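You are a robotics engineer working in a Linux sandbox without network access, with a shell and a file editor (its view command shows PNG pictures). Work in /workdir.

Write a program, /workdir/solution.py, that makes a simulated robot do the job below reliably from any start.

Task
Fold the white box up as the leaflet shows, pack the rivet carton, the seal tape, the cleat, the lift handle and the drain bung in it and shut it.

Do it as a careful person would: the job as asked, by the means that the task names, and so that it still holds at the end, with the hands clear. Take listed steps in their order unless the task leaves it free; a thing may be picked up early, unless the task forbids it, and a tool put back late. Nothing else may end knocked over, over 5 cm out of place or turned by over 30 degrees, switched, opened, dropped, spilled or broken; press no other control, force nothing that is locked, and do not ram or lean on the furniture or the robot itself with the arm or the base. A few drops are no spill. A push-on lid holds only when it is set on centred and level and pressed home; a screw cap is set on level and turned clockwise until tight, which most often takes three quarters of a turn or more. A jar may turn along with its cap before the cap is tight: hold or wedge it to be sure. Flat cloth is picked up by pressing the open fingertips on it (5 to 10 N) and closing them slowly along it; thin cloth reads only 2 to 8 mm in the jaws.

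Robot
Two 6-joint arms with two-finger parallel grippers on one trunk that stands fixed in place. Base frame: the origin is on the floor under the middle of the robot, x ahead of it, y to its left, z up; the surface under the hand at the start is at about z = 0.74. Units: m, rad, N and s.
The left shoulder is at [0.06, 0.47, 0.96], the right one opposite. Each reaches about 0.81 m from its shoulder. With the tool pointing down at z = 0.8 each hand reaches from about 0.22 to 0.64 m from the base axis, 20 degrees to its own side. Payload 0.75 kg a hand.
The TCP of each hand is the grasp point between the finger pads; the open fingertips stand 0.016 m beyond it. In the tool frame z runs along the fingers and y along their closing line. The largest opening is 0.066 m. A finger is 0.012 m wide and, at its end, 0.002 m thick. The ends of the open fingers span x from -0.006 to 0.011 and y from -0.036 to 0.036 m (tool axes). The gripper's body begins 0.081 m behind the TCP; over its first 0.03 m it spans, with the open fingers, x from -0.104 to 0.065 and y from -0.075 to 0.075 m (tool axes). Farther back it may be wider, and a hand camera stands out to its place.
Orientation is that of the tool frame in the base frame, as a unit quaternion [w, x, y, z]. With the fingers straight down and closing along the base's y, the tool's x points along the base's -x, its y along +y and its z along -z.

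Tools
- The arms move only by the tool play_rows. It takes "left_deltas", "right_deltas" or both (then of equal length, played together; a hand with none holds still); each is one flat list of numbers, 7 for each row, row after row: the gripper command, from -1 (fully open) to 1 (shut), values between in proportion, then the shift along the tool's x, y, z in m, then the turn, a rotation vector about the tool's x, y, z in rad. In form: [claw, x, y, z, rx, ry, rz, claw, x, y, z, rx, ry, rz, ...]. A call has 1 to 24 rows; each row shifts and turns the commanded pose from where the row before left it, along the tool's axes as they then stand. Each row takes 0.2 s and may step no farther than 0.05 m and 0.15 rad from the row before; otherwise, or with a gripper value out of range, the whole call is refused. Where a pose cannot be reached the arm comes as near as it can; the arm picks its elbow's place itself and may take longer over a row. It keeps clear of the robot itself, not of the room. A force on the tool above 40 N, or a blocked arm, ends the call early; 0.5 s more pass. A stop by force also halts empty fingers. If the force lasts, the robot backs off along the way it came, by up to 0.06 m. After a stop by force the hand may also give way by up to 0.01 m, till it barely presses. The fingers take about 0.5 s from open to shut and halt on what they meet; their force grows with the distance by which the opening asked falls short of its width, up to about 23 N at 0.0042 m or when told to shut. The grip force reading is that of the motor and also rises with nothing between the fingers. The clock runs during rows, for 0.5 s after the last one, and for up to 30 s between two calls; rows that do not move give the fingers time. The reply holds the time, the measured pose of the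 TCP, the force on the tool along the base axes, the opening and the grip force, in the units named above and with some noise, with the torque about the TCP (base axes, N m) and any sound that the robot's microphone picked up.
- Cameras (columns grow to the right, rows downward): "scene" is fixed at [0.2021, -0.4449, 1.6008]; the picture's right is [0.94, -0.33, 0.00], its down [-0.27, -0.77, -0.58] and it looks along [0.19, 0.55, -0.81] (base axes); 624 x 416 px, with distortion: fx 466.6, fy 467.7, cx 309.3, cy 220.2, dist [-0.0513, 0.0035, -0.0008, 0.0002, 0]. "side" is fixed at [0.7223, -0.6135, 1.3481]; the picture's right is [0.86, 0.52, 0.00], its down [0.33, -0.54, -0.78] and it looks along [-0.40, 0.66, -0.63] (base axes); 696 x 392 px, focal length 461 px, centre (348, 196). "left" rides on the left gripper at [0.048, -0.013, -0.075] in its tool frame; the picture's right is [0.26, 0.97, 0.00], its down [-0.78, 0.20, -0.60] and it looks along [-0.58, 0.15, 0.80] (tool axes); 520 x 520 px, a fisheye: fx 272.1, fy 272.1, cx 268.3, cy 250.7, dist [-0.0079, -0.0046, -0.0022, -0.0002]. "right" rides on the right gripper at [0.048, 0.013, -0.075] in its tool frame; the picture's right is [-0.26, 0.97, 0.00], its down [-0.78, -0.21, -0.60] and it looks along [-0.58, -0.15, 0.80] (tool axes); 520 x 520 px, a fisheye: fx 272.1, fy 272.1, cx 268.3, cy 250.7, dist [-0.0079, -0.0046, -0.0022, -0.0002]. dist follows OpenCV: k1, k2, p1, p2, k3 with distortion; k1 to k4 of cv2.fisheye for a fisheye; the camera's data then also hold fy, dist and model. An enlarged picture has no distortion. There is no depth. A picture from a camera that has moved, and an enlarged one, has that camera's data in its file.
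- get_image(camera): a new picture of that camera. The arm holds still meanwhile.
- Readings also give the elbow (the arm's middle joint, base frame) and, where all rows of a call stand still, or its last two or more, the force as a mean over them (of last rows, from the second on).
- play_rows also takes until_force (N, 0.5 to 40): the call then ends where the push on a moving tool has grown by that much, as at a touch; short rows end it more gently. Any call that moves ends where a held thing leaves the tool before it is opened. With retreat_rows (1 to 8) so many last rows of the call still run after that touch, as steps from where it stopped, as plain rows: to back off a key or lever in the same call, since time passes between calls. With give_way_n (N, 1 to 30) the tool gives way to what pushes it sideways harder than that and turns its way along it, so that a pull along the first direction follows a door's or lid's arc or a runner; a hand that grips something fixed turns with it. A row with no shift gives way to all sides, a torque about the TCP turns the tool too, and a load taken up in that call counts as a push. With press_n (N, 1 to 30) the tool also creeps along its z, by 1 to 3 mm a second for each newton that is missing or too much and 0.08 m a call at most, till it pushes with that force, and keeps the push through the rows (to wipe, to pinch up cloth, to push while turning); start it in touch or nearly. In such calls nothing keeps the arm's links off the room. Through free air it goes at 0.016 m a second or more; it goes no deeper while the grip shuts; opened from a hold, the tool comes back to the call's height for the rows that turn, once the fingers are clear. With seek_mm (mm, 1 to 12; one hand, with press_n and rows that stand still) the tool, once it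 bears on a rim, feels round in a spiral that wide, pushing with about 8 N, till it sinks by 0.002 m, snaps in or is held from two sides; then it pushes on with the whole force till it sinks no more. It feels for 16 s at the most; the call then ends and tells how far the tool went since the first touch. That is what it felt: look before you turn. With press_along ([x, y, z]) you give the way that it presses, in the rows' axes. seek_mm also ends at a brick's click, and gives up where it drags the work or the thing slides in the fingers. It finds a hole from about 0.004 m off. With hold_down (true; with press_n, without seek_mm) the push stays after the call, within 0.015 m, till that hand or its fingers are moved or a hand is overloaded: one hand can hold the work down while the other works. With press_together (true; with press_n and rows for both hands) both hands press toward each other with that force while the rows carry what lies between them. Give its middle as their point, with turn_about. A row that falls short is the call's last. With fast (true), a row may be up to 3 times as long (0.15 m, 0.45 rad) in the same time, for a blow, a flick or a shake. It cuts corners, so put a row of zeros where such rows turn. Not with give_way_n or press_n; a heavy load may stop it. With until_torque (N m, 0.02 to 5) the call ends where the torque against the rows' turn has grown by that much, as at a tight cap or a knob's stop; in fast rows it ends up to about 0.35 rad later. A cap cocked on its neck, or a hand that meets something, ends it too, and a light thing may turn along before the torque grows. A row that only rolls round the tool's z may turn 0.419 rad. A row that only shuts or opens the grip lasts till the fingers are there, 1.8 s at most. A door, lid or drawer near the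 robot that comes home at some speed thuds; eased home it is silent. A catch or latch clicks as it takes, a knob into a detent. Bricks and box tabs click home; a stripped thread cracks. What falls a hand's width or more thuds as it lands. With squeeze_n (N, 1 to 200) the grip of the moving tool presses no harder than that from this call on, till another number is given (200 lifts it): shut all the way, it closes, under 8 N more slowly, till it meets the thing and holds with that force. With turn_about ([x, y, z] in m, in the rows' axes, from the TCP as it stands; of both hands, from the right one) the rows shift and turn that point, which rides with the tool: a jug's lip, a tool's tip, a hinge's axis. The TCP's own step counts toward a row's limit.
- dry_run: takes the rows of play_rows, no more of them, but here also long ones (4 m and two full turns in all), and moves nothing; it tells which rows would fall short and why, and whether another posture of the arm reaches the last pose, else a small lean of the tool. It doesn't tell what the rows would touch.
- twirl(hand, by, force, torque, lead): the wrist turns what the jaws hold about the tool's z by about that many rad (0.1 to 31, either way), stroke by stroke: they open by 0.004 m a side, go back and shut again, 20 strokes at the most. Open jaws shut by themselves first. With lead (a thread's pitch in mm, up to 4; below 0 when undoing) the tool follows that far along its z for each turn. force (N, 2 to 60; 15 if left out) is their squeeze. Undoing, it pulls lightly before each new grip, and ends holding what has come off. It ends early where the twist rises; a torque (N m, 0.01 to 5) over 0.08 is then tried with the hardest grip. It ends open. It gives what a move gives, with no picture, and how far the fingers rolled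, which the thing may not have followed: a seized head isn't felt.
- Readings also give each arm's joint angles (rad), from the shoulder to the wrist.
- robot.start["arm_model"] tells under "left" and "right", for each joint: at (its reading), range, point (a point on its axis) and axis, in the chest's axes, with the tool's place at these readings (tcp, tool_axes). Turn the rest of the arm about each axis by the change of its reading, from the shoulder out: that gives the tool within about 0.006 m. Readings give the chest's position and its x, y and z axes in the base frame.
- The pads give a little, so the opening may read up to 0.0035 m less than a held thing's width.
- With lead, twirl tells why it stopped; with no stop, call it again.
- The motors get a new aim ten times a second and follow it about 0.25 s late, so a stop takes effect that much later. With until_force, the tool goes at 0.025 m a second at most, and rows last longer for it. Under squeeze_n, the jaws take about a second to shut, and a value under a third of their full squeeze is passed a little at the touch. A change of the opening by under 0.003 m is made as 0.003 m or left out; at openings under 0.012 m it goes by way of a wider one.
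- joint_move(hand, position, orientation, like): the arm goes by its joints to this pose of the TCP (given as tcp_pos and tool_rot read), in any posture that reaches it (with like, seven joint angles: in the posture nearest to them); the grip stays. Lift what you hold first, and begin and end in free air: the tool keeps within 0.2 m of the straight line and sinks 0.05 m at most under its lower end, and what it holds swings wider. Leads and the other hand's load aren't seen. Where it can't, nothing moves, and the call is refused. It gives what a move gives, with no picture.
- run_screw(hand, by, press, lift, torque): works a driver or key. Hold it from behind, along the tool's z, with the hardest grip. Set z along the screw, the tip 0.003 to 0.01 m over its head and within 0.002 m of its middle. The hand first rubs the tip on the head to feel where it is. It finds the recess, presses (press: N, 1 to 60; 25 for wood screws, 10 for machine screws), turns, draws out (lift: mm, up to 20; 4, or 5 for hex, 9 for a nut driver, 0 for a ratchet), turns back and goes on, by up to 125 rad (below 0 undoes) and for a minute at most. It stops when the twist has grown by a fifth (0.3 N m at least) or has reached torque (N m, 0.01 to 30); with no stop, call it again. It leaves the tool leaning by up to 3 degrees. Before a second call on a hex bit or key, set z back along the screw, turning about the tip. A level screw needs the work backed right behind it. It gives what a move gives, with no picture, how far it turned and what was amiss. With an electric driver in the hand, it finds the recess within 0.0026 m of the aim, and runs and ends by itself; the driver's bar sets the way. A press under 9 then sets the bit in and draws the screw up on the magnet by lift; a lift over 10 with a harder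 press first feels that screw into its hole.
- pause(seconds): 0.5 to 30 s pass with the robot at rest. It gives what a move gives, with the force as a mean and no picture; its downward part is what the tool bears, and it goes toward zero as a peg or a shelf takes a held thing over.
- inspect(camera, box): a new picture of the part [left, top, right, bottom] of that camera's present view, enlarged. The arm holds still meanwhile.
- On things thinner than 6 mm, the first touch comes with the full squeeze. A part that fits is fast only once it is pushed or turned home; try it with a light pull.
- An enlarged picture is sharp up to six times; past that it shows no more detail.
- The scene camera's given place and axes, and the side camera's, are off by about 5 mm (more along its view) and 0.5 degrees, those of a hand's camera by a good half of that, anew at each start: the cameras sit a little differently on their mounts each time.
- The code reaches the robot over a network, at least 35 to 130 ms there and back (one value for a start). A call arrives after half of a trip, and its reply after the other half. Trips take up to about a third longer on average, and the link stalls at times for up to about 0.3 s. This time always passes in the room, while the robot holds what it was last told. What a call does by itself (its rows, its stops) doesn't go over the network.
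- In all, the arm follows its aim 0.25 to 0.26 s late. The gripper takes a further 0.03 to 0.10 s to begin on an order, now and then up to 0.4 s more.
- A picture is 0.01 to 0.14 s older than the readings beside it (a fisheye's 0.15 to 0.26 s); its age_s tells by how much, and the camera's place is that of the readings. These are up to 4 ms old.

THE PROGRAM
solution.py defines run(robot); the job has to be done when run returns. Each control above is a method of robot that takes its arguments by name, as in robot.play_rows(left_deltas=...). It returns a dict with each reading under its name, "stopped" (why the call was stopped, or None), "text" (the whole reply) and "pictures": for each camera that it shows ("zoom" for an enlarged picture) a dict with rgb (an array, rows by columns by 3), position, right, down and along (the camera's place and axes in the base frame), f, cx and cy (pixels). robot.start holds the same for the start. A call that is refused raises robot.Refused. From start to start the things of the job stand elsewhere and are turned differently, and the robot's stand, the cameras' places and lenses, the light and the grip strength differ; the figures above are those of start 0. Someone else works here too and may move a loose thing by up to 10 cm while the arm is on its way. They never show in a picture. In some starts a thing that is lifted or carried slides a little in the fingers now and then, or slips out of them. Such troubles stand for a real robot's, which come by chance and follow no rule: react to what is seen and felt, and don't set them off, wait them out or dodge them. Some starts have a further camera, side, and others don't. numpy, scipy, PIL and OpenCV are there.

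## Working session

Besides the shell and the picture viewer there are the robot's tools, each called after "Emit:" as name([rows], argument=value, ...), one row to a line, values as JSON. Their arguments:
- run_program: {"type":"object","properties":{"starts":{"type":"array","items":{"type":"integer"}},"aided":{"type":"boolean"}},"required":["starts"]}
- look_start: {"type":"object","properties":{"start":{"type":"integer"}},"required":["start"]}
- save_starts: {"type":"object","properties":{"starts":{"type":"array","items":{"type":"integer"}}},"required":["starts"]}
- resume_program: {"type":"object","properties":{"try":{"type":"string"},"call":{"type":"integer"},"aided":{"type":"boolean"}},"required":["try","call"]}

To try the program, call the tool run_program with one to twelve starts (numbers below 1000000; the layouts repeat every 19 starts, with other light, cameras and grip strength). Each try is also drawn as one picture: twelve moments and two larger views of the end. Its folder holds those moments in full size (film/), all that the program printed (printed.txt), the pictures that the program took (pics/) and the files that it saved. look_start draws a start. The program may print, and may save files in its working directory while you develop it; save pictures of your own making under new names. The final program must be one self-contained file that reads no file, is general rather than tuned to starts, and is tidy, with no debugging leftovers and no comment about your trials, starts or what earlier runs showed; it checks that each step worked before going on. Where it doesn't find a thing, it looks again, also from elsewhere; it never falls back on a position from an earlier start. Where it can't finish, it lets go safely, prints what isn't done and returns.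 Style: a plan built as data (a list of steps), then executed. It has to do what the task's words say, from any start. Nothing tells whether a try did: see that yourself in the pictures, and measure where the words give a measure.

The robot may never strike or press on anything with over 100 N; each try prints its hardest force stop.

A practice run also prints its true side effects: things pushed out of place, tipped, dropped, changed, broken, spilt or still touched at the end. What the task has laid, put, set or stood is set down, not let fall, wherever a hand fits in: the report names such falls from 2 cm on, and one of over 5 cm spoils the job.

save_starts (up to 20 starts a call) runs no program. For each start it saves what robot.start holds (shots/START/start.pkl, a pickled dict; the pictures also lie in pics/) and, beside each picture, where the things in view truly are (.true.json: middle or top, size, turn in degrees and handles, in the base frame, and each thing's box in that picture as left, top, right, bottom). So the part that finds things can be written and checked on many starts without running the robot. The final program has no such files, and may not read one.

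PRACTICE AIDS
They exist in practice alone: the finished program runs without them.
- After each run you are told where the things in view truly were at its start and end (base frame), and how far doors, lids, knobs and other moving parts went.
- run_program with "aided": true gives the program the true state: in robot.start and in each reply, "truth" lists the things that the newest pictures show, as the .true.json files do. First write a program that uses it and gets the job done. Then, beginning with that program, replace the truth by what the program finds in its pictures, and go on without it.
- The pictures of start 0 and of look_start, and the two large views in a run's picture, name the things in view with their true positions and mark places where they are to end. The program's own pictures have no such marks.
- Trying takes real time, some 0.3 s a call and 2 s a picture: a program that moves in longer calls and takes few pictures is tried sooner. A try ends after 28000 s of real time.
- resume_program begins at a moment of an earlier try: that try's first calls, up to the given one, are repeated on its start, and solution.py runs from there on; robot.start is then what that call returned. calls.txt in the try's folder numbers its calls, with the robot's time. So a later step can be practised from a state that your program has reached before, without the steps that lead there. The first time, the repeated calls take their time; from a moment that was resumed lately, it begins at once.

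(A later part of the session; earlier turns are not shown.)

View /workdir/pics/a.png

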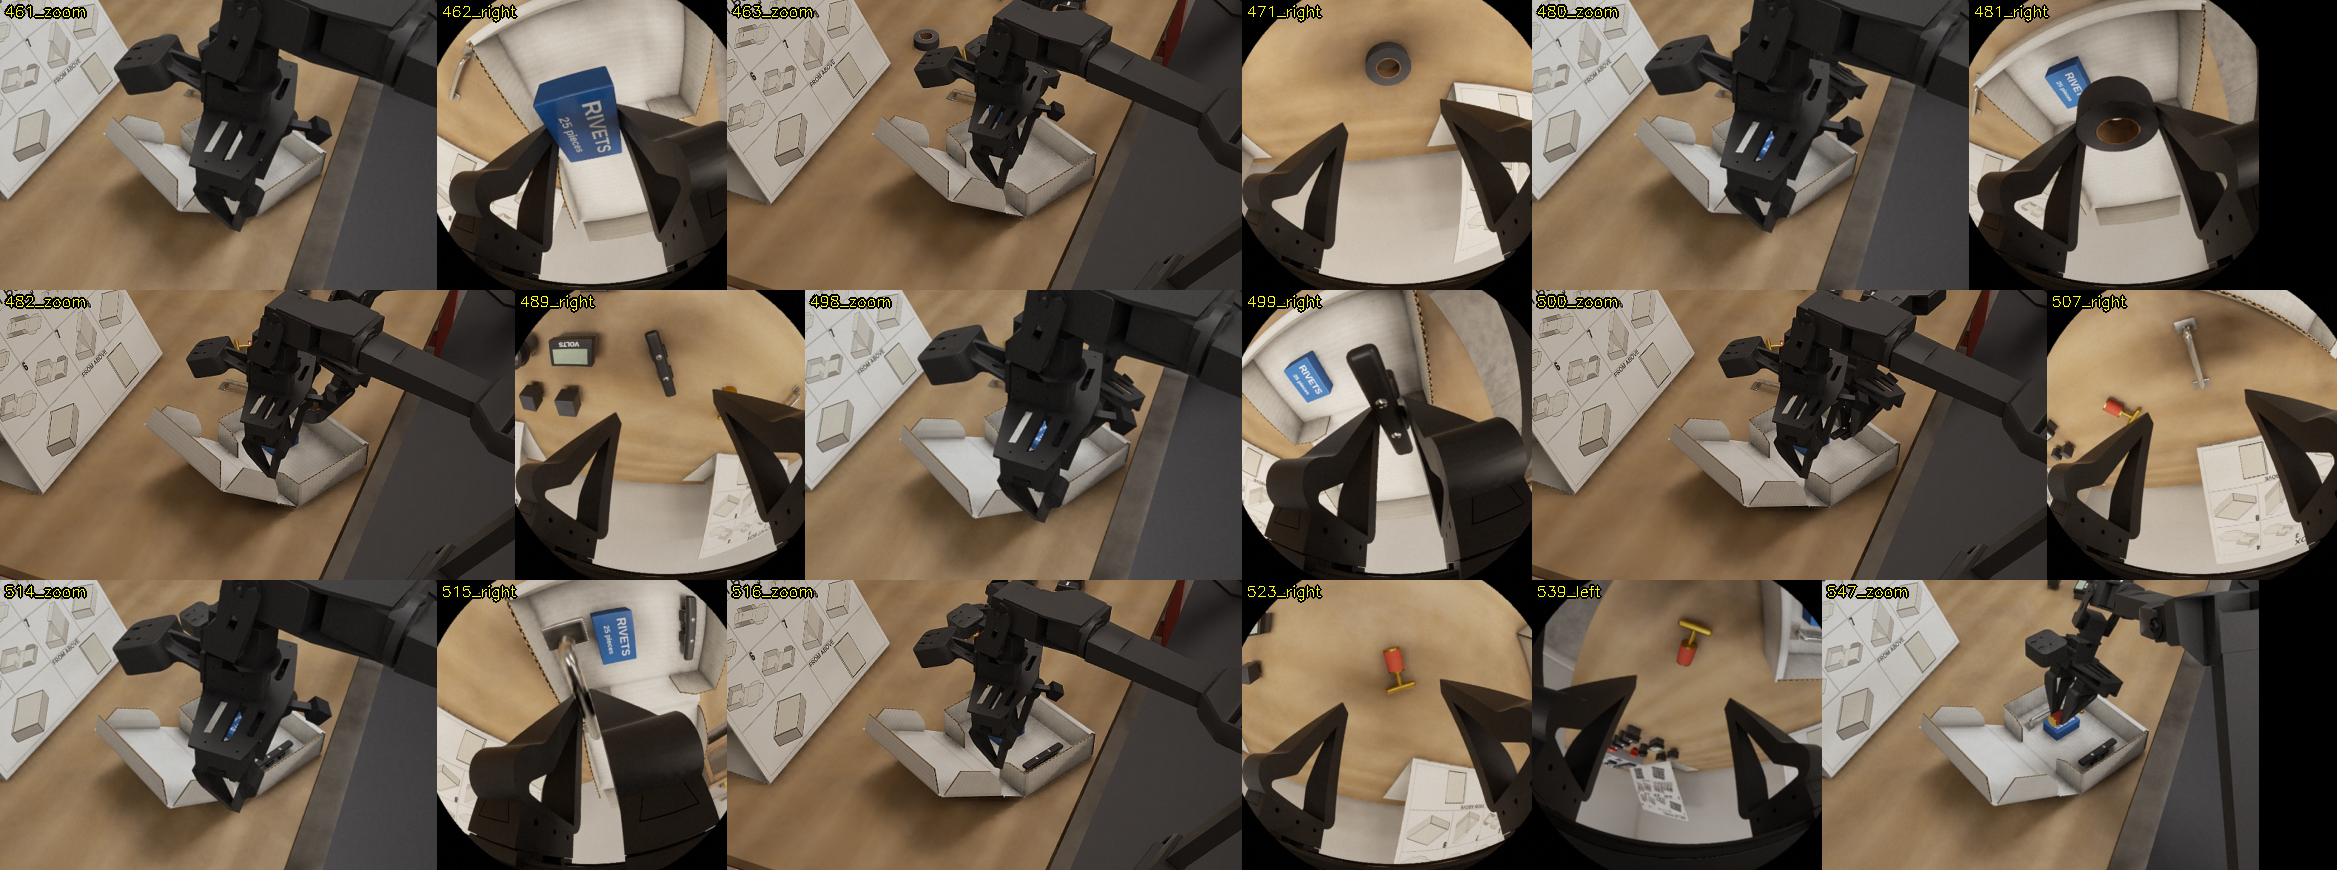

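```bash
cd /workdir; ls; wc -l dev/*.py solution.py; cat runs/168_start442/printed.txt; ls runs/168_start442/pics | tail -60
```

```text
dev
out.txt
pics
runs
shots
solution.py
start0
    17 dev/all.py
   171 dev/base.py
   134 dev/body.py
    24 dev/body0.py
    27 dev/cal0.py
   117 dev/devtools.py
    35 dev/dry.py
    20 dev/e1.py
     5 dev/e10.py
    27 dev/e11.py
    12 dev/e12.py
    12 dev/e13.py
     4 dev/e14.py
    25 dev/e15.py
    25 dev/e15_works.py
    12 dev/e16.py
    20 dev/e2.py
    13 dev/e3.py
    16 dev/e4.py
    22 dev/e5.py
    16 dev/e6.py
    36 dev/e7.py
    30 dev/e8.py
    20 dev/e9.py
    26 dev/ed.py
    21 dev/evs.py
    23 dev/evsight.py
    20 dev/evt.py
    28 dev/evw.py
    14 dev/final.py
    16 dev/fing0.py
    46 dev/fing1.py
    57 dev/flatfit.py
    13 dev/geo0.py
    11 dev/inside.py
   741 dev/job.py
   311 dev/job_old.py
    18 dev/kin0.py
    14 dev/load.py
    10 dev/midsnap.py
     6 dev/mk.py
    14 dev/mont.py
    12 dev/moved.py
   278 dev/moves.py
    17 dev/off.py
    18 dev/one.py
    84 dev/packing.py
     5 dev/pinchpics.py
    11 dev/poses.py
    10 dev/q0.py
    21 dev/rect0.py
     9 dev/rewatch.py
   251 dev/rig.py
    12 dev/sag0.py
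    32 dev/sag1.py
    16 dev/sag2.py
    13 dev/sag3.py
    35 dev/simple.py
    18 dev/t_top.py
    23 dev/t_vis.py
    31 dev/tail.py
   154 dev/things.py
     8 dev/tips.py
     8 dev/tscan.py
   482 dev/vision.py
    39 dev/vt.py
    18 dev/world.py
    19 dev/x1.py
    17 dev/x2.py
    17 dev/x3.py
    44 dev/x4.py
    17 dev/x5.py
    34 dev/x6.py
    28 dev/x7.py
    11 dev/x8.py
    10 dev/x9.py
  2300 solution.py
  6331 total
Done: find the blank and the things
Done: fold the far side up
Done: fold the near side up
Done: fold the near back ear in
Done: fold the far back ear in
Done: fold the far front ear in
Done: fold the near front ear in
Done: raise the front wall
Done: roll the inner wall over
Done: press the tabs home
Done: lift the lid off the table
Done: fold the far wing
Done: crease the far wing
Done: fold the near wing
Done: crease the near wing
Done: fold the flap
Done: bring the tray near the things
Done: pack the rivet carton
Done: pack the seal tape
Done: pack the cleat
Done: pack the lift handle
Done: pack the drain bung
Done: shut the lid
Done: take the hands away
461_zoom.json
461_zoom.png
462_right.json
462_right.png
463_zoom.json
463_zoom.png
471_right.json
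471_right.png
480_zoom.json
480_zoom.png
481_right.json
481_right.png
482_zoom.json
482_zoom.png
489_right.json
489_right.png
498_zoom.json
498_zoom.png
499_right.json
499_right.png
500_zoom.json
500_zoom.png
507_right.json
507_right.png
514_zoom.json
514_zoom.png
515_right.json
515_right.png
516_zoom.json
516_zoom.png
523_right.json
523_right.png
539_left.json
539_left.png
547_zoom.json
547_zoom.png
548_left.json
548_left.png
549_zoom.json
549_zoom.png
560_zoom.json
560_zoom.png
561_left.json
561_left.png
562_zoom.json
562_zoom.png
565_zoom.json
565_zoom.png
566_right.json
566_right.png
567_left.json
567_left.png
568_zoom.json
568_zoom.png
585_zoom.json
585_zoom.png
586_left.json
586_left.png
587_zoom.json
587_zoom.png
```

```bash
cd /workdir; cat dev/job.py
```

```text
# ---------------------------------------------------------------- the job
PARK = {"left": Goal([0.26, 0.42, 1.05], DOWN, OPEN), "right": Goal([0.27, -0.40, 1.03], DOWN, OPEN)}
ROLLED = {"front": 90, "top": 81, "inner": 99}
# Where the hands look from: place, lean, its heading, the camera's side. First round the blank, then over the table.
ROUND_BLANK = {
    "left": [((0, 0.10, 0.20), 0, 0, 180), ((0, 0.12, 0.15), 30, -60, 110), ((0.04, 0.04, 0.14), 30, 20, 120),
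             ((0, 0, 0.14), 10, -45, 60), ((-0.05, 0.04, 0.14), 30, -140, 100), ((0, -0.02, 0.18), 10, 120, 220)],
    "right": [((0, -0.24, 0.20), 5, 90, 230), ((0, -0.16, 0.14), 35, 70, 270), ((0.05, -0.20, 0.13), 35, 10, 240),
              ((0, -0.12, 0.13), 50, 70, 150), ((-0.05, -0.18, 0.13), 35, 140, 300), ((0, -0.24, 0.12), 10, 60, 280)]}
OVER_TABLE = {
    "left": [((0.33, 0.04, 0.17), 0, 0, 150), ((0.46, 0.08, 0.17), 10, -45, 140)],
    "right": [((0.47, -0.08, 0.17), 15, 45, 100), ((0.55, -0.20, 0.17), 10, 30, 190), ((0.35, -0.22, 0.17), 0, 0, 180)]}


class Job:
    def __init__(self, robot):
        self.rig, self.box, self.taken_at, self.attempt = Rig(robot), None, {}, 0
        self.things = {entry[0]: Thing(*entry) for entry in THINGS}

    # ------------------------------------------------------------ looking
    def tour(self, hand, stations, origin=(0, 0)):
        views = []
        for place, tilt, heading, side in stations:
            goal = Goal(np.add([*origin, TABLE], place), aim(lean(tilt, heading), x=level(side)), OPEN)
            self.rig.move(speed=0.2, rest=2, **{hand: self.rig.way(hand, self.rig.goal[hand], goal)})
            views.append(self.rig.look(hand))
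            self.rig.learn_trim(hand)
        return views

    def survey(self):
        """Find the blank, calibrate arms and cameras on it, and find what else is on the table."""
        rig = self.rig
        rig.move(speed=0.2, **PARK)
        fixed, own = [rig.look(name) for name in rig.lenses if name not in HANDS], []
        rough = find_blank(fixed + [View(rig.robot.start["pictures"]["left"], "left")], [0.4, 0.1], 0.3,
                           np.radians(np.arange(-180, 180, 5)))[1]
        for h, farthest in zip(HANDS, (0.25, 0.16)):
            origin = np.clip(rough.t[:2, 3], (0.34, 0.05), (0.40, farthest))
            views = self.tour(h, ROUND_BLANK[h], origin) + self.tour(h, OVER_TABLE[h])
            rig.cal.mount[h] = find_mount(views, rig.cal.mount[h])
            rig.move(speed=0.2, **{h: PARK[h]})
            own += views
        box, used = rig.cal.add(fixed + own, rough)
        require(min(map(used.count, HANDS)) >= 3, "the blank was not seen well")
        for view in own:
            rig.place(view)
        self.box, overhead = box, Overhead(own)
        self.note_things(overhead)
        rig.ground.survey(overhead, box, self.loose_things())
        for thing in self.things.values():
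            if thing.t is None and self.follow_up(thing, overhead):
                rig.ground.survey(overhead, box, self.loose_things())

    def loose_things(self, but=None):
        return [t for t in self.things.values() if t.t is not None and t is not but]

    def note_things(self, overhead):
        for thing in self.things.values():
            score, t = thing.find(overhead, *WITHIN_REACH)
            if score > thing.sure:
                thing.t = t
            note_thing(thing, score, t)

    def things_moved(self, views):
        """Find the things by the left hand anew where bare table shows in their place; tells whether any has moved."""
        overhead, ground, moved = Overhead([view for view in views if view.name == "left"]), self.rig.ground, False
        for thing in self.loose_things():
            bare = overhead.share("wood", ground.grid[ground.under(thing, 0)] + UP * thing.size[2] / 2).mean()
            if bare > 0.5 and np.linalg.norm(thing.t[:3, 3] - self.rig.goal["left"].p) < 0.11:
                score, t = thing.find(overhead, thing.t[:3, 3], 0.06)
                note_thing(thing, score, t)
                if score > thing.sure and not thing.align(t):
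                    thing.t, moved = t, True
        ground.mark(self.loose_things())
        return moved

    def pictures(self, hands, margin):
        balls = box_balls(self.box)[:, :3]
        middle = (balls.min(0) + balls.max(0)) / 2
        radius = np.linalg.norm(balls - middle, axis=1).max() + margin
        return [self.rig.look(name) if name in HANDS else self.rig.look(name, middle, radius)
                for name in self.rig.lenses if name in hands or name not in HANDS]

    def watch(self, *hands, shift=0.012, loose=None):
        """Fit the box to new pictures from the fixed cameras and these hands; gives the pictures."""
        box, views = self.box.copy(), self.pictures(hands, shift)
        matched, sought = locate(box, views, shift, loose or {})
        compare(box, views, matched, sought, loose)
        require(matched.sum() > max(60, 0.3 * sought.sum()), "the box is not seen where it should be")
        self.box = box
        return views

    def find_box(self, creases):
        """Look for the box with both hands, from one side after another. A wing that was not yet turned cannot be square."""
        loose = {name: (-30 if "ear" in name else -4, min(self.box[name] + 55, 100) if "wing" in name else 100)
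                 for name in creases}
        for heading in (0, 50, -50):
            x, y = np.clip(self.box.t[:2, 3], (0.3, 0.05), (0.42, 0.3))
            self.tour("left", [((x, y + 0.1, 0.25), 15, -60, 150 + heading)])
            self.tour("right", [((x, y - 0.22, 0.2), 30, 70, 250 + heading)])
            with contextlib.suppress(Trouble):
                return self.watch(*HANDS, shift=0.13, loose=loose)
        raise Trouble("the box was not found")

    # ------------------------------------------------------------ small moves
    def local(self, hand):
        """The fingertips in the box's axes (mm)."""
        return (self.rig.tip(hand)[:3, 3] - [*self.box.t[:2, 3], TABLE]) @ rz(self.box.yaw) * 1000

    def go(self, hand, goal, above=0.0):
        """Travel to a place in free air; the other hand gives way if it is idle."""
        rig, other = self.rig, self.rig.goal[OTHER[hand]]
        if other.gap > 0.02 and not other.push.any() and rig.rooms(**rig.goal | {hand: goal})["the other arm"] < 0.02:
            rig.travel(OTHER[hand], PARK[OTHER[hand]], box_balls(self.box))
        rig.travel(hand, goal.but(UP * above, push=(0, 0, 0)), box_balls(self.box))

    def go_alone(self, hand, goal):
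        self.park(OTHER[hand])
        self.go(hand, goal)

    def park(self, *hands):
        for h in hands or HANDS:
            if np.linalg.norm(self.rig.goal[h].p - PARK[h].p) > 0.01:
                self.go(h, PARK[h])

    def press(self, **goals):
        for h, goal in goals.items():
            self.go(h, goal, 0.012)
            self.rig.settle(h, 0.002, tries=2)
        self.rig.move(speed=0.04, **goals)

    def hold(self, goal):
        if np.linalg.norm(goal.p - self.rig.goal["right"].p) > 0.012:
            self.press(right=goal)

    def lift(self, *hands, by=0.05):
        self.rig.move(rest=1, **{h: [self.rig.here(h), self.rig.here(h).but(UP * by)] for h in hands})

    def take(self, hand, goal, gap, thick=BOARD):
        """Come in with open jaws and shut them on board of that thickness."""
        self.rig.move(speed=0.07, **{hand: goal.but(gap=gap)})
        require(np.linalg.norm(self.rig.miss(hand)) < 0.009, "the fingers met something")
        self.rig.settle(hand, 0.002, tries=2)
        self.rig.move(rest=2, **{hand: goal})
        require(0.3 * thick < self.rig.gap(hand) < thick + 0.003, "the fingers missed the board")

    def let_go(self, hand, gap, back=0.04):
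        rig = self.rig
        here = rig.here(hand).but(gap=gap)
        rig.move(rest=1, **{hand: [here] * 3 + [rig.past_deck(hand, backed(here, k * back)) for k in (0.5, 1)]})

    def hold_tray(self):
        if np.linalg.norm(wall_grip(self.box).p - self.rig.goal["right"].p) > 0.02:
            self.go("right", backed(wall_grip(self.box), 0.055, 0.04))
            self.watch("right")
            self.take("right", wall_grip(self.box), 0.04, 3 * BOARD)
            self.rig.move(right=self.rig.goal["right"].but(push=-4 * UP))

    def leave_tray(self):
        if np.linalg.norm(wall_grip(self.box).p - self.rig.goal["right"].p) < 0.02:
            self.let_go("right", 0.03, 0.06)

    # ------------------------------------------------------------ making room
    def best_place(self, paths, things, rising, needed, wanted=0.006):
        """The merit of the place for the box, near where it lies, that leaves most room, and the box at that place."""
        rig, now = self.rig, np.array([*self.box.t[:2, 3], self.box.yaw])
        states = [self.box] + [self.box.copy({rising: angle}) for angle in (20, 40) if rising]
        shape = np.unique(np.vstack([box_balls(box.put(0, 0, 0), 0.015) for box in states]), axis=0)

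        def merit(p, least):
            cost, balls = 0.012 * np.linalg.norm((p - now) * [1, 1, 0.15]), shape.copy()
            balls[:, :2] = shape[:, :2] @ rz(p[2])[:2, :2].T + p[:2]
            clear = min(rig.ground.room(balls), off_deck(balls))
            room = wanted if p is now else min(wanted, clear - 0.003, 5 * clear)
            if rising:
                room = min(room, off_deck(balls) - 0.009)
            for thing in things:
                room = min(room, 0.2 * (cdist(balls[:, :2], thing.t[None, :2, 3]).min() - 0.06))
            for path in paths(self.box.put(*p)) if room - cost > least else ():
                room = min(room, rig.room(**path)) if room - cost > least else room
            return room - cost

        stay = merit(now, -1)
        best = max(stay + 0.002, needed), now
        if stay < 0.001:
            grid = list(itertools.product(np.arange(0.30, 0.47, 0.03), np.arange(0.06, 0.31, 0.04), (-0.4, -0.2, 0, 0.2)))
            steps = np.array(list(itertools.product((-1, 0, 1), repeat=3))) * [0.01, 0.014, 0.07]
            for k in range(3):
                for p in best[1] + steps / k if k else np.array(grid):
                    best = max(best, (merit(p, best[0]), p), key=first)
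            note_place(stay, best, paths)
        return best[0], self.box.put(*best[1])

    def clear_place(self, paths, rising, merit):
        """Move a thing to pack aside, if it keeps the box from a place of more merit; tells whether there was one."""
        self.rig.ground.mark([])
        better, place = self.best_place(paths, (), rising, -1)
        thing = next((t for t in self.loose_things() if better > merit + 0.003 and off_box(place, t, t.t) < 0.005), None)
        if thing:
            self.carry(thing, lambda packer: packer.aside(place))
        self.rig.ground.mark(self.loose_things())
        return bool(thing)

    def make_room(self, paths, things=(), rising=None, needed=-1):
        """Bring the box to where there is room for the hands' paths, for taking these things and for a rising panel."""
        for attempt in range(7):
            merit, place = self.best_place(paths, things, rising, needed)
            if rising and merit < -0.007 and self.clear_place(paths, rising, merit):
                continue
            step = difference(place.t, self.box.t)
            length = np.linalg.norm(step * [1, 1, 1, 0, 0, 0.15])
            if length < 0.008:
                return
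            way = [self.box.put(*(self.box.t[:2, 3] + k * step[:2]), self.box.yaw + k * step[5]) for k in np.linspace(0, 1, 6)]
            sides = [s for s in SIDES if self.box[SIDES[s]] > 75]
            self.leave_tray()
            self.drag(way, sides) if sides else self.slide(way, length, 5 + 1.5 * attempt)

    def slide(self, way, length, force):
        """Slide the flat blank with both hands pressing on it, as far as they have room; it follows them only in part."""
        rig = self.rig
        for count, front in ((6, (-155, -100)), (4, (-155, -100)), (3, (-155, -100, -40))):
            pads = {h: rig.roomiest({h: pad_path(way[:count], h, u, v, tilt, skew)} for v in vs for skew in (0, -20, 20)
                                    for tilt in (20, 32, 44) for u in (0, -60, 70))[h]
                    for h, vs in zip(HANDS, ((150, 40), front))}
            if rig.room(**pads) > -0.002:
                break
        self.press(**{h: pads[h][0] for h in HANDS})
        for h in HANDS:
            rig.learn_fingers(h)
        print("   fingers", *[round(rig.cal.fingers[h][2, 3] * 1000, 1) for h in HANDS])
        drag = {h: force * unit(pads[h][-1].p - pads[h][0].p) for h in HANDS}
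        rig.move(speed=0.14, **{h: [g.but(push=g.push + drag[h]) for g in pads[h][1:]] for h in HANDS})
        self.box = way[count // 2]
        self.lift(*HANDS, by=0.08)
        self.watch(*HANDS, shift=0.025 + 0.55 * length)

    def drag(self, way, sides):
        """Move the box by one of its upright sides."""
        self.park("right")
        paths = ([side_grip(box, s, tilt).but(gap=0.034) for box in way] for tilt in (0, 20) for s in sides)
        path = self.rig.roomiest({"left": [backed(p[0], 0.05)] + p + [backed(p[-1], 0.05)]} for p in paths)["left"]
        self.go("left", path[0])
        self.take("left", path[1].but(gap=0), 0.034)
        self.rig.move(left=[g.but(UP * 0.001, gap=0) for g in path[1:-1]])
        self.box = way[-1]
        self.let_go("left", 0.034, 0.09)
        self.watch("left", shift=0.025)

    # ------------------------------------------------------------ folding
    def fold_side(self, s):
        name = SIDES[s]
        for roll_up, below in ((self.pinch_ear, 14), (self.span_side, 3), (self.pinch_ear, 14)):
            if self.box[name] < below:
                roll_up(s)
                self.box[name] = 20
                self.go("left", side_push(self.box, s, 20, 20), 0.05)
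                self.watch("left", shift=0.045, loose={name: (0, 40)})
        require(self.box[name] >= 14, "the side did not come off the table")
        if self.box[name] < 82:
            self.raise_side(s)

    def pinch_ear(self, s):
        """Roll the flat side up by its front ear, pinched by its edges."""
        rig = self.rig
        for _ in range(3):
            self.make_room(lambda box: [{"left": [ear_pinch(box, s, 105, -166, 50, 0)] + ear_roll(box, s, (25, 48))},
                                        side_hands(box, s)], rising=SIDES[s])
            self.go_alone("left", ear_pinch(self.box, s, 105, -166, 50, 0).but(UP * 0.014))
            if not self.things_moved(self.watch("left")):
                break
        box, slit = self.box, (102.3, 103.4, 101.2)[self.attempt % 3]
        rig.move(speed=0.03, left=ear_pinch(box, s, 105, -164, 50, 0))
        rig.creep("left", [ear_pinch(box, s, slit, v, 50, 0) for v in (-158, -153, -149, -145, -141, -136, -130)])
        rig.move(speed=0.03, left=ear_pinch(box, s, slit, -129.5, 50))
        rig.move(rest=1, left=ear_pinch(box, s, 104).but(gap=0.028))
< truncated lines 279-453 >
..."] > 26, "the lid does not stay off the table")

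    def fold_wing(self, s):
        """Turn the wing in by its faces."""
        rig, name = self.rig, SIDES[s] + " wing"

        def path(box, count):
            return wing_turn(box, s, np.linspace(box[name], 138, count))

        if self.box[name] < 66:
            self.make_room(lambda box: [{"right": wall_grip(box), "left": [backed(path(box, 1)[0], 0.05, 0.05)] + path(box, 4)}])
            self.hold_tray()
            self.go("left", backed(path(self.box, 1)[0], 0.05, 0.05))
            self.watch("left", loose={"back": (20, 65)})
            self.take("left", path(self.box, 1)[0], 0.05)
            rig.move(speed=0.07, rest=8, left=path(self.box, 9))
            rig.move(speed=0.07, left=wing_turn(self.box, s, (120, 105, 90, 78)))
            self.box[name] = 75
            self.let_go("left", 0.025, 0.06)
            self.watch("left", loose={"back": (20, 65), name: (0, 80)})
        require(self.box[name] > 55, "the wing does not stay up")

    def crease_wing(self, s):
        """Pinch the wing down on the lid, rolling the hand so that nothing has to slide; it springs back to square."""
        rig, name = self.rig, SIDES[s] + " wing"

        def path(box):
            return wing_pinch(box, s, ((74, 38), (95, 24), (116, 4), (132, -12), (143, -18), (165, 0)), 4 - s)

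        self.fold_wing(s)
        if self.box[name] < 88:
            self.make_room(lambda box: [{"right": wall_grip(box), "left": [backed(path(box)[0], 0.105, OPEN)] + path(box)[::2]}])
            self.hold_tray()
            self.go("left", backed(path(self.box)[0], 0.105, OPEN))
            self.watch("left", loose={"back": (20, 65)})
            rig.move(speed=0.07, left=path(self.box)[0].but(gap=OPEN))
            rig.settle("left", 0.002, tries=2)
            rig.move(speed=0.05, rest=14, left=path(self.box)[:1] * 2 + path(self.box))
            show(name, "left"), peek(0, 100, 0.16, w=80)
            if rig.reply["left_gripper_force"] > 0.6:  # the wing is still under the finger
                release = wing_pinch(self.box, s, ((145, 8), (125, 17), (105, 25), (85, 32)), 8)
                rig.move(speed=0.07, left=[g.but(gap=g.gap + 0.005) for g in release])
                self.box[name] = 93
            self.let_go("left", OPEN, 0.105)
            self.go("left", over_lid(self.box))
            self.watch("left", loose={"back": (20, 65), name: (20, self.box[name] + 5)})
        require(self.box[name] >= 88, "the wing does not stay square")

    def fold_flap(self):
        """Turn the flap up by its faces. It stays short of square: its spring is what holds the lid shut."""
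        rig = self.rig

        def path(box, count):
            return flap_turn(box, np.linspace(box.lid_angles, (35, 0, 118), count))

        if self.box["flap"] < 55:
            self.make_room(lambda box: [{"right": wall_grip(box), "left": [backed(path(box, 1)[0], 0.04, 0.05)] + path(box, 4)}])
            self.hold_tray()
            self.go("left", backed(path(self.box, 1)[0], 0.04, 0.05))
            self.watch("left", loose={"back": (15, 65)})
            self.take("left", path(self.box, 1)[0], 0.05)
            rig.move(rest=12, left=path(self.box, 9))
            rig.move(left=flap_turn(self.box, np.linspace((35, 0, 118), (42, 0, 66), 5)))
            self.box["flap"] = 66
            self.let_go("left", 0.03)
            self.watch("left", loose={"back": (10, 80), "flap": (0, 110)})
        self.leave_tray()
        require(self.box["flap"] > 50, "the flap does not stay up")

    # ------------------------------------------------------------ packing
    def ready_tray(self):
        """Bring the tray within the right hand's reach, if there is room for it."""
        self.make_room(lambda box: [slot_reach(box, "right", thing) for thing in self.things.values()],
                       self.loose_things(), needed=-0.004)
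        self.park()

    def seek_thing(self, thing, near=None):
        """Look for a thing where it should be, then all over the table; tells whether it was seen."""
        if near is not None and self.look_at(thing, near):
            return True
        views = []
        for h in HANDS:
            self.park()
            views += self.tour(h, OVER_TABLE[h])
        overhead = Overhead(views, self.box)
        self.note_things(overhead)
        return self.follow_up(thing, overhead)

    def follow_up(self, thing, overhead):
        """Look closely at the likeliest places for a thing, one after another; tells whether it was seen."""
        ruled_out = [other.t[:3, 3] for other in self.loose_things(but=thing)]
        for _ in range(3):
            score, t = thing.find(overhead, *WITHIN_REACH, ruled_out)
            if score > 0.15 and self.look_at(thing, t[:3, 3]):
                return True
            ruled_out.append(t[:3, 3])
        return False

    def look_at(self, thing, near):
        """Look for a thing at a place, from another slant at each attempt; tells whether it was seen."""
        tilts = np.roll((0, 20, 40), -self.attempt)
        (hand, goal), = self.rig.roomiest({h: look_down(h, near, tilt)} for tilt in tilts for h in HANDS[::-1]).items()
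        self.go_alone(hand, goal)
        return self.sight(thing, hand, near)

    def sight(self, thing, hand, near):
        score, t = thing.find(Overhead([self.rig.look(hand)], self.box), near, 0.12)
        thing.t = t if score > thing.sure else None
        note_thing(thing, score, t)
        return score > thing.sure

    def pack(self, name):
        for _ in range(8):
            if name in self.things:
                self.advance(self.things[name])
        require(name not in self.things, f"the {name} could not be held")

    def advance(self, thing):
        """Bring a thing into the box or nearer to it. Every other attempt first brings the tray to the right hand."""
        rig, hands = self.rig, HANDS[self.attempt % 2:]
        require(thing.t is not None or self.seek_thing(thing), f"the {thing.name} was not found")
        rig.ground.mark(self.loose_things())
        self.make_room(lambda box: [rig.roomiest(slot_reach(box, h, thing) for h in hands)], [thing])
        self.carry(thing, Packer.plan)

    def carry(self, thing, plan):
        """Move a thing as a packer plans it, if a last look shows it where it was planned for."""
        self.rig.ground.mark(self.loose_things(but=thing))
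        planned, (hand, grip, place) = thing.t, plan(Packer(self.rig, self.box, thing))
        print("   plan", hand, grip, in_tray(self.box, place))
        hover = before_grasp(thing, planned, *grip)
        self.go_alone(hand, hover)
        if not self.sight(thing, hand, planned[:3, 3]):
            require(self.seek_thing(thing, planned[:3, 3]), f"the {thing.name} was not found")
            self.go_alone(hand, hover)
        if thing.align(planned):
            self.shift(thing, hand, grip, place)

    def record(self, thing, t):
        """Keep where a thing now lies; once in the tray, it is no longer among those to pack."""
        thing.t = t
        if in_tray(self.box, t):
            del self.things[thing.name]

    def shift(self, thing, hand, grip, place):
        """Take a thing and set it down at a place; if it is lost on the way, see where it went."""
        rig, width, squeeze = self.rig, thing.width(grip[0]), thing.squeeze
        take, drop = grasp(thing, thing.t, *grip), grasp(thing, place, *grip[:2], 0, *grip[3:]).but(gap=0)
        drawn = len(grip) > 3
        lift = UP * (0.001 if drawn else CARRY)

        def held():
            return bool(0.4 * width < rig.gap(hand) < width + (0.024 if drawn else 0.012))

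        def lower(goal):
            rig.settle(hand, 0.0015, tries=2, squeeze=squeeze)
            rig.move(speed=0.05, squeeze=squeeze, **{hand: goal})
            for _ in range(2):
                if rig.miss(hand)[2] < -0.003 and rig.reply[hand + "_ft_force"][2] < 6:
                    rig.settle(hand, axes=UP, tries=1, squeeze=squeeze)

        rig.move(**{hand: take.but(UP * 0.028)})
        lower(take)
        show("take", hand)
        require(rig.miss(hand)[2] > -0.007, "the fingers met something")
        rig.move(rest=7, squeeze=squeeze, **{hand: take.but(gap=0)})
        self.taken_at[hand], rig.lost_at = take, take.p
        show("shut", hand)
        for path in ([take.but(lift, gap=0)], rig.detour(hand, take.but(lift), drop.but(lift))):
            if held():
                rig.move(speed=0.12, squeeze=squeeze, **{hand: path})
        if held() and in_tray(self.box, place):
            slot = inv(self.box.t) @ place
            self.watch(hand, shift=0.035)
            place = self.box.t @ slot
            drop = grasp(thing, place, *grip[:2]).but(gap=0)
            rig.move(squeeze=squeeze, **{hand: drop.but(UP * CARRY)})
        if held():
            lower(drop)
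        show("drop", hand)
        arrived = held()
        del self.taken_at[hand]
        if arrived:
            self.record(thing, place)
        here = rig.here(hand).but(gap=min(rig.gap(hand) + 0.007, OPEN))
        rig.move(**{hand: [here] * 4 + [here.but(UP * (drop.p[2] + CARRY - here.p[2]))]})
        if not arrived:
            thing.fell()
            if not self.seek_thing(thing, rig.lost_at):
                require(in_tray(self.box, pose(rig.lost_at, DOWN), 0.03), f"the {thing.name} was lost")
                thing.t = self.box.t
            self.record(thing, thing.t)

    # ------------------------------------------------------------ shutting
    def shut_box(self):
        if self.box["back"] + self.box["lid"] < 170:
            self.shut_lid()
        self.park("right")
        views = self.watch("left", shift=0.025, loose=dict.fromkeys(("back", "lid"), (0, 95)))
        require(self.box["back"] + self.box["lid"] >= 170, "the lid does not stay shut")
        require(not any(splayed(self.box, views, side + " wing") for side in SIDES.values()), "a wing sticks out")

    def shut_lid(self):
        """Raise the back wall, fold the lid down with the wings inside, tuck the flap in and press the lid home."""
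        rig = self.rig

        def lid_angle():
            _, v, z = self.local("left")
            return np.degrees(np.arctan2(76.5 - v, z - 50.6)) + 1.5

        def paths(box):
            return [{"left": lid_raise(box)[::3], "right": from_front(box, -100, 40)},
                    {"left": [lid_push(box, a, 90) for a in (60, 84)],
                     "right": [flap_push(box, 60, 66, 10), from_front(box, -62, 62)]}]

        rig.ground.mark(self.loose_things())
        if self.box["lid"] < 20:  # a lid that is bent already leaves no room for taking the tray by a side
            self.make_room(paths)
        self.go("right", from_front(self.box, -100, 40).but(gap=0.05), 0.08)
        self.go("left", lid_raise(self.box)[0])
        self.watch(*HANDS, loose={"back": (15, 70)})
        box = self.box
        rig.move(right=[from_front(box, *place) for place in ((-100, 100), (-100, 40), (-80, 40))])
        self.box = box.copy({"back": 50, "lid": 38})
        rig.move(speed=0.08, left=lid_raise(box))
        rig.move(speed=0.04, left=[lid_push(box, *step) for step in np.linspace((max(box["lid"], 30), 60), (60, 90), 4)])
        show(f"lid {lid_angle():.0f}"), peek(r=0, cams=["right"])
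        require(lid_angle() > 53, "the wings did not go in")
        rig.move(right=[from_front(box, -105, z) for z in (50, 115)])
        lid = lid_angle()
        rig.move(right=flap_push(box, lid, box["flap"], 10))
        rig.settle("right", 0.002, tries=2)
        show(f"ready {lid:.0f}"), peek(r=0, cams=["right"])
        rig.move(speed=0.04, right=[flap_push(box, lid, a) for a in (box["flap"], 82, 98)])
        show("tuck"), peek(r=0, cams=["right"])
        rig.move(speed=0.03, left=lid_push(box, 70, 90, 1), right=from_front(box, -63, 69))
        show("entry"), peek(r=0, cams=["right"])
        for place in ((-61, 60), (-55, 64), (-50, 65), (-45, 66)):  # a flap that lands on the wall is pushed off inwards
            rig.move(speed=0.02, left=lid_push(box, 78, 90, 1), right=from_front(box, *place))
            show(f"over {lid_angle():.1f}"), peek(r=0, cams=["right"])
            if lid_angle() > 76:
                break
        require(lid_angle() > 76, "the flap does not clear the wall")
        rig.move(speed=0.03, left=lid_push(box, 84, 90, 5), right=from_front(box, -74, 62))
        show(f"in {lid_angle():.0f}"), peek(r=0, cams=["right"])
        require(lid_angle() > 80, "the flap did not go in")
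        rig.move(right=[from_front(box, -110, 75), from_front(box, -150, 120).but(gap=0.06)])
        rig.move(speed=0.04, rest=10, left=lid_push(box, 90, 90, 16))
        show("down", "left"), peek(r=0, cams=["right"])
        self.box = box.copy({"back": 88, "lid": 92, "flap": 88})
        self.lift("left", by=0.14)
        rig.wait(3)

    # ------------------------------------------------------------ when a step has failed
    def stand_back(self):
        """Set down what is held, let go and take the hands away."""
        rig = self.rig
        for h in HANDS:
            with contextlib.suppress(Trouble):
                if h in self.taken_at:
                    back = self.taken_at.pop(h).but(gap=0)
                    above = rig.goal[h].but(UP * max(back.p[2] + CARRY - rig.goal[h].p[2], 0))
                    rig.move(squeeze=7, **{h: [above] + rig.detour(h, above, back.but(UP * CARRY)) + [back]})
            with contextlib.suppress(Trouble):
                if np.linalg.norm(rig.goal[h].p - PARK[h].p) > 0.01:
                    self.let_go(h, min(rig.gap(h) + 0.016, OPEN), 0.06)
        if self.box:
            self.box = pitched(self.box, 0)
            self.park()


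FRONT, LID = list(ROLLED), ["back", "lid", "flap"]
# Each step: what it is, how it is done and with what, and the creases that it may have moved if it fails.
PLAN = [
    ("find the blank and the things", Job.survey, (), []),
    *[(f"fold the {SIDES[s]} side up", Job.fold_side, (s,), [SIDES[s], ear_name(s, -1), ear_name(s, 1)]) for s in (1, -1)],
    *[(f"fold the {ear_name(*ear)} in", Job.fold_ear, ear, [ear_name(*ear)]) for ear in ((-1, 1), (1, 1), (1, -1), (-1, -1))],
    ("raise the front wall", Job.raise_front, (), ["front"]),
    ("roll the inner wall over", Job.roll_front, (), FRONT),
    ("press the tabs home", Job.lock_front, (), FRONT),
    ("lift the lid off the table", Job.stand_lid, (), ["back"]),
    *[(f"{verb} the {SIDES[s]} wing", step, (s,), ["back", SIDES[s] + " wing"])
      for s in (1, -1) for verb, step in (("fold", Job.fold_wing), ("crease", Job.crease_wing))],
    ("fold the flap", Job.fold_flap, (), LID),
    ("bring the tray near the things", Job.ready_tray, (), []),
    *[(f"pack the {entry[0]}", Job.pack, entry[:1], []) for entry in THINGS],
    ("shut the lid", Job.shut_box, (), LID),
    ("take the hands away", Job.park, (), []),
]
```

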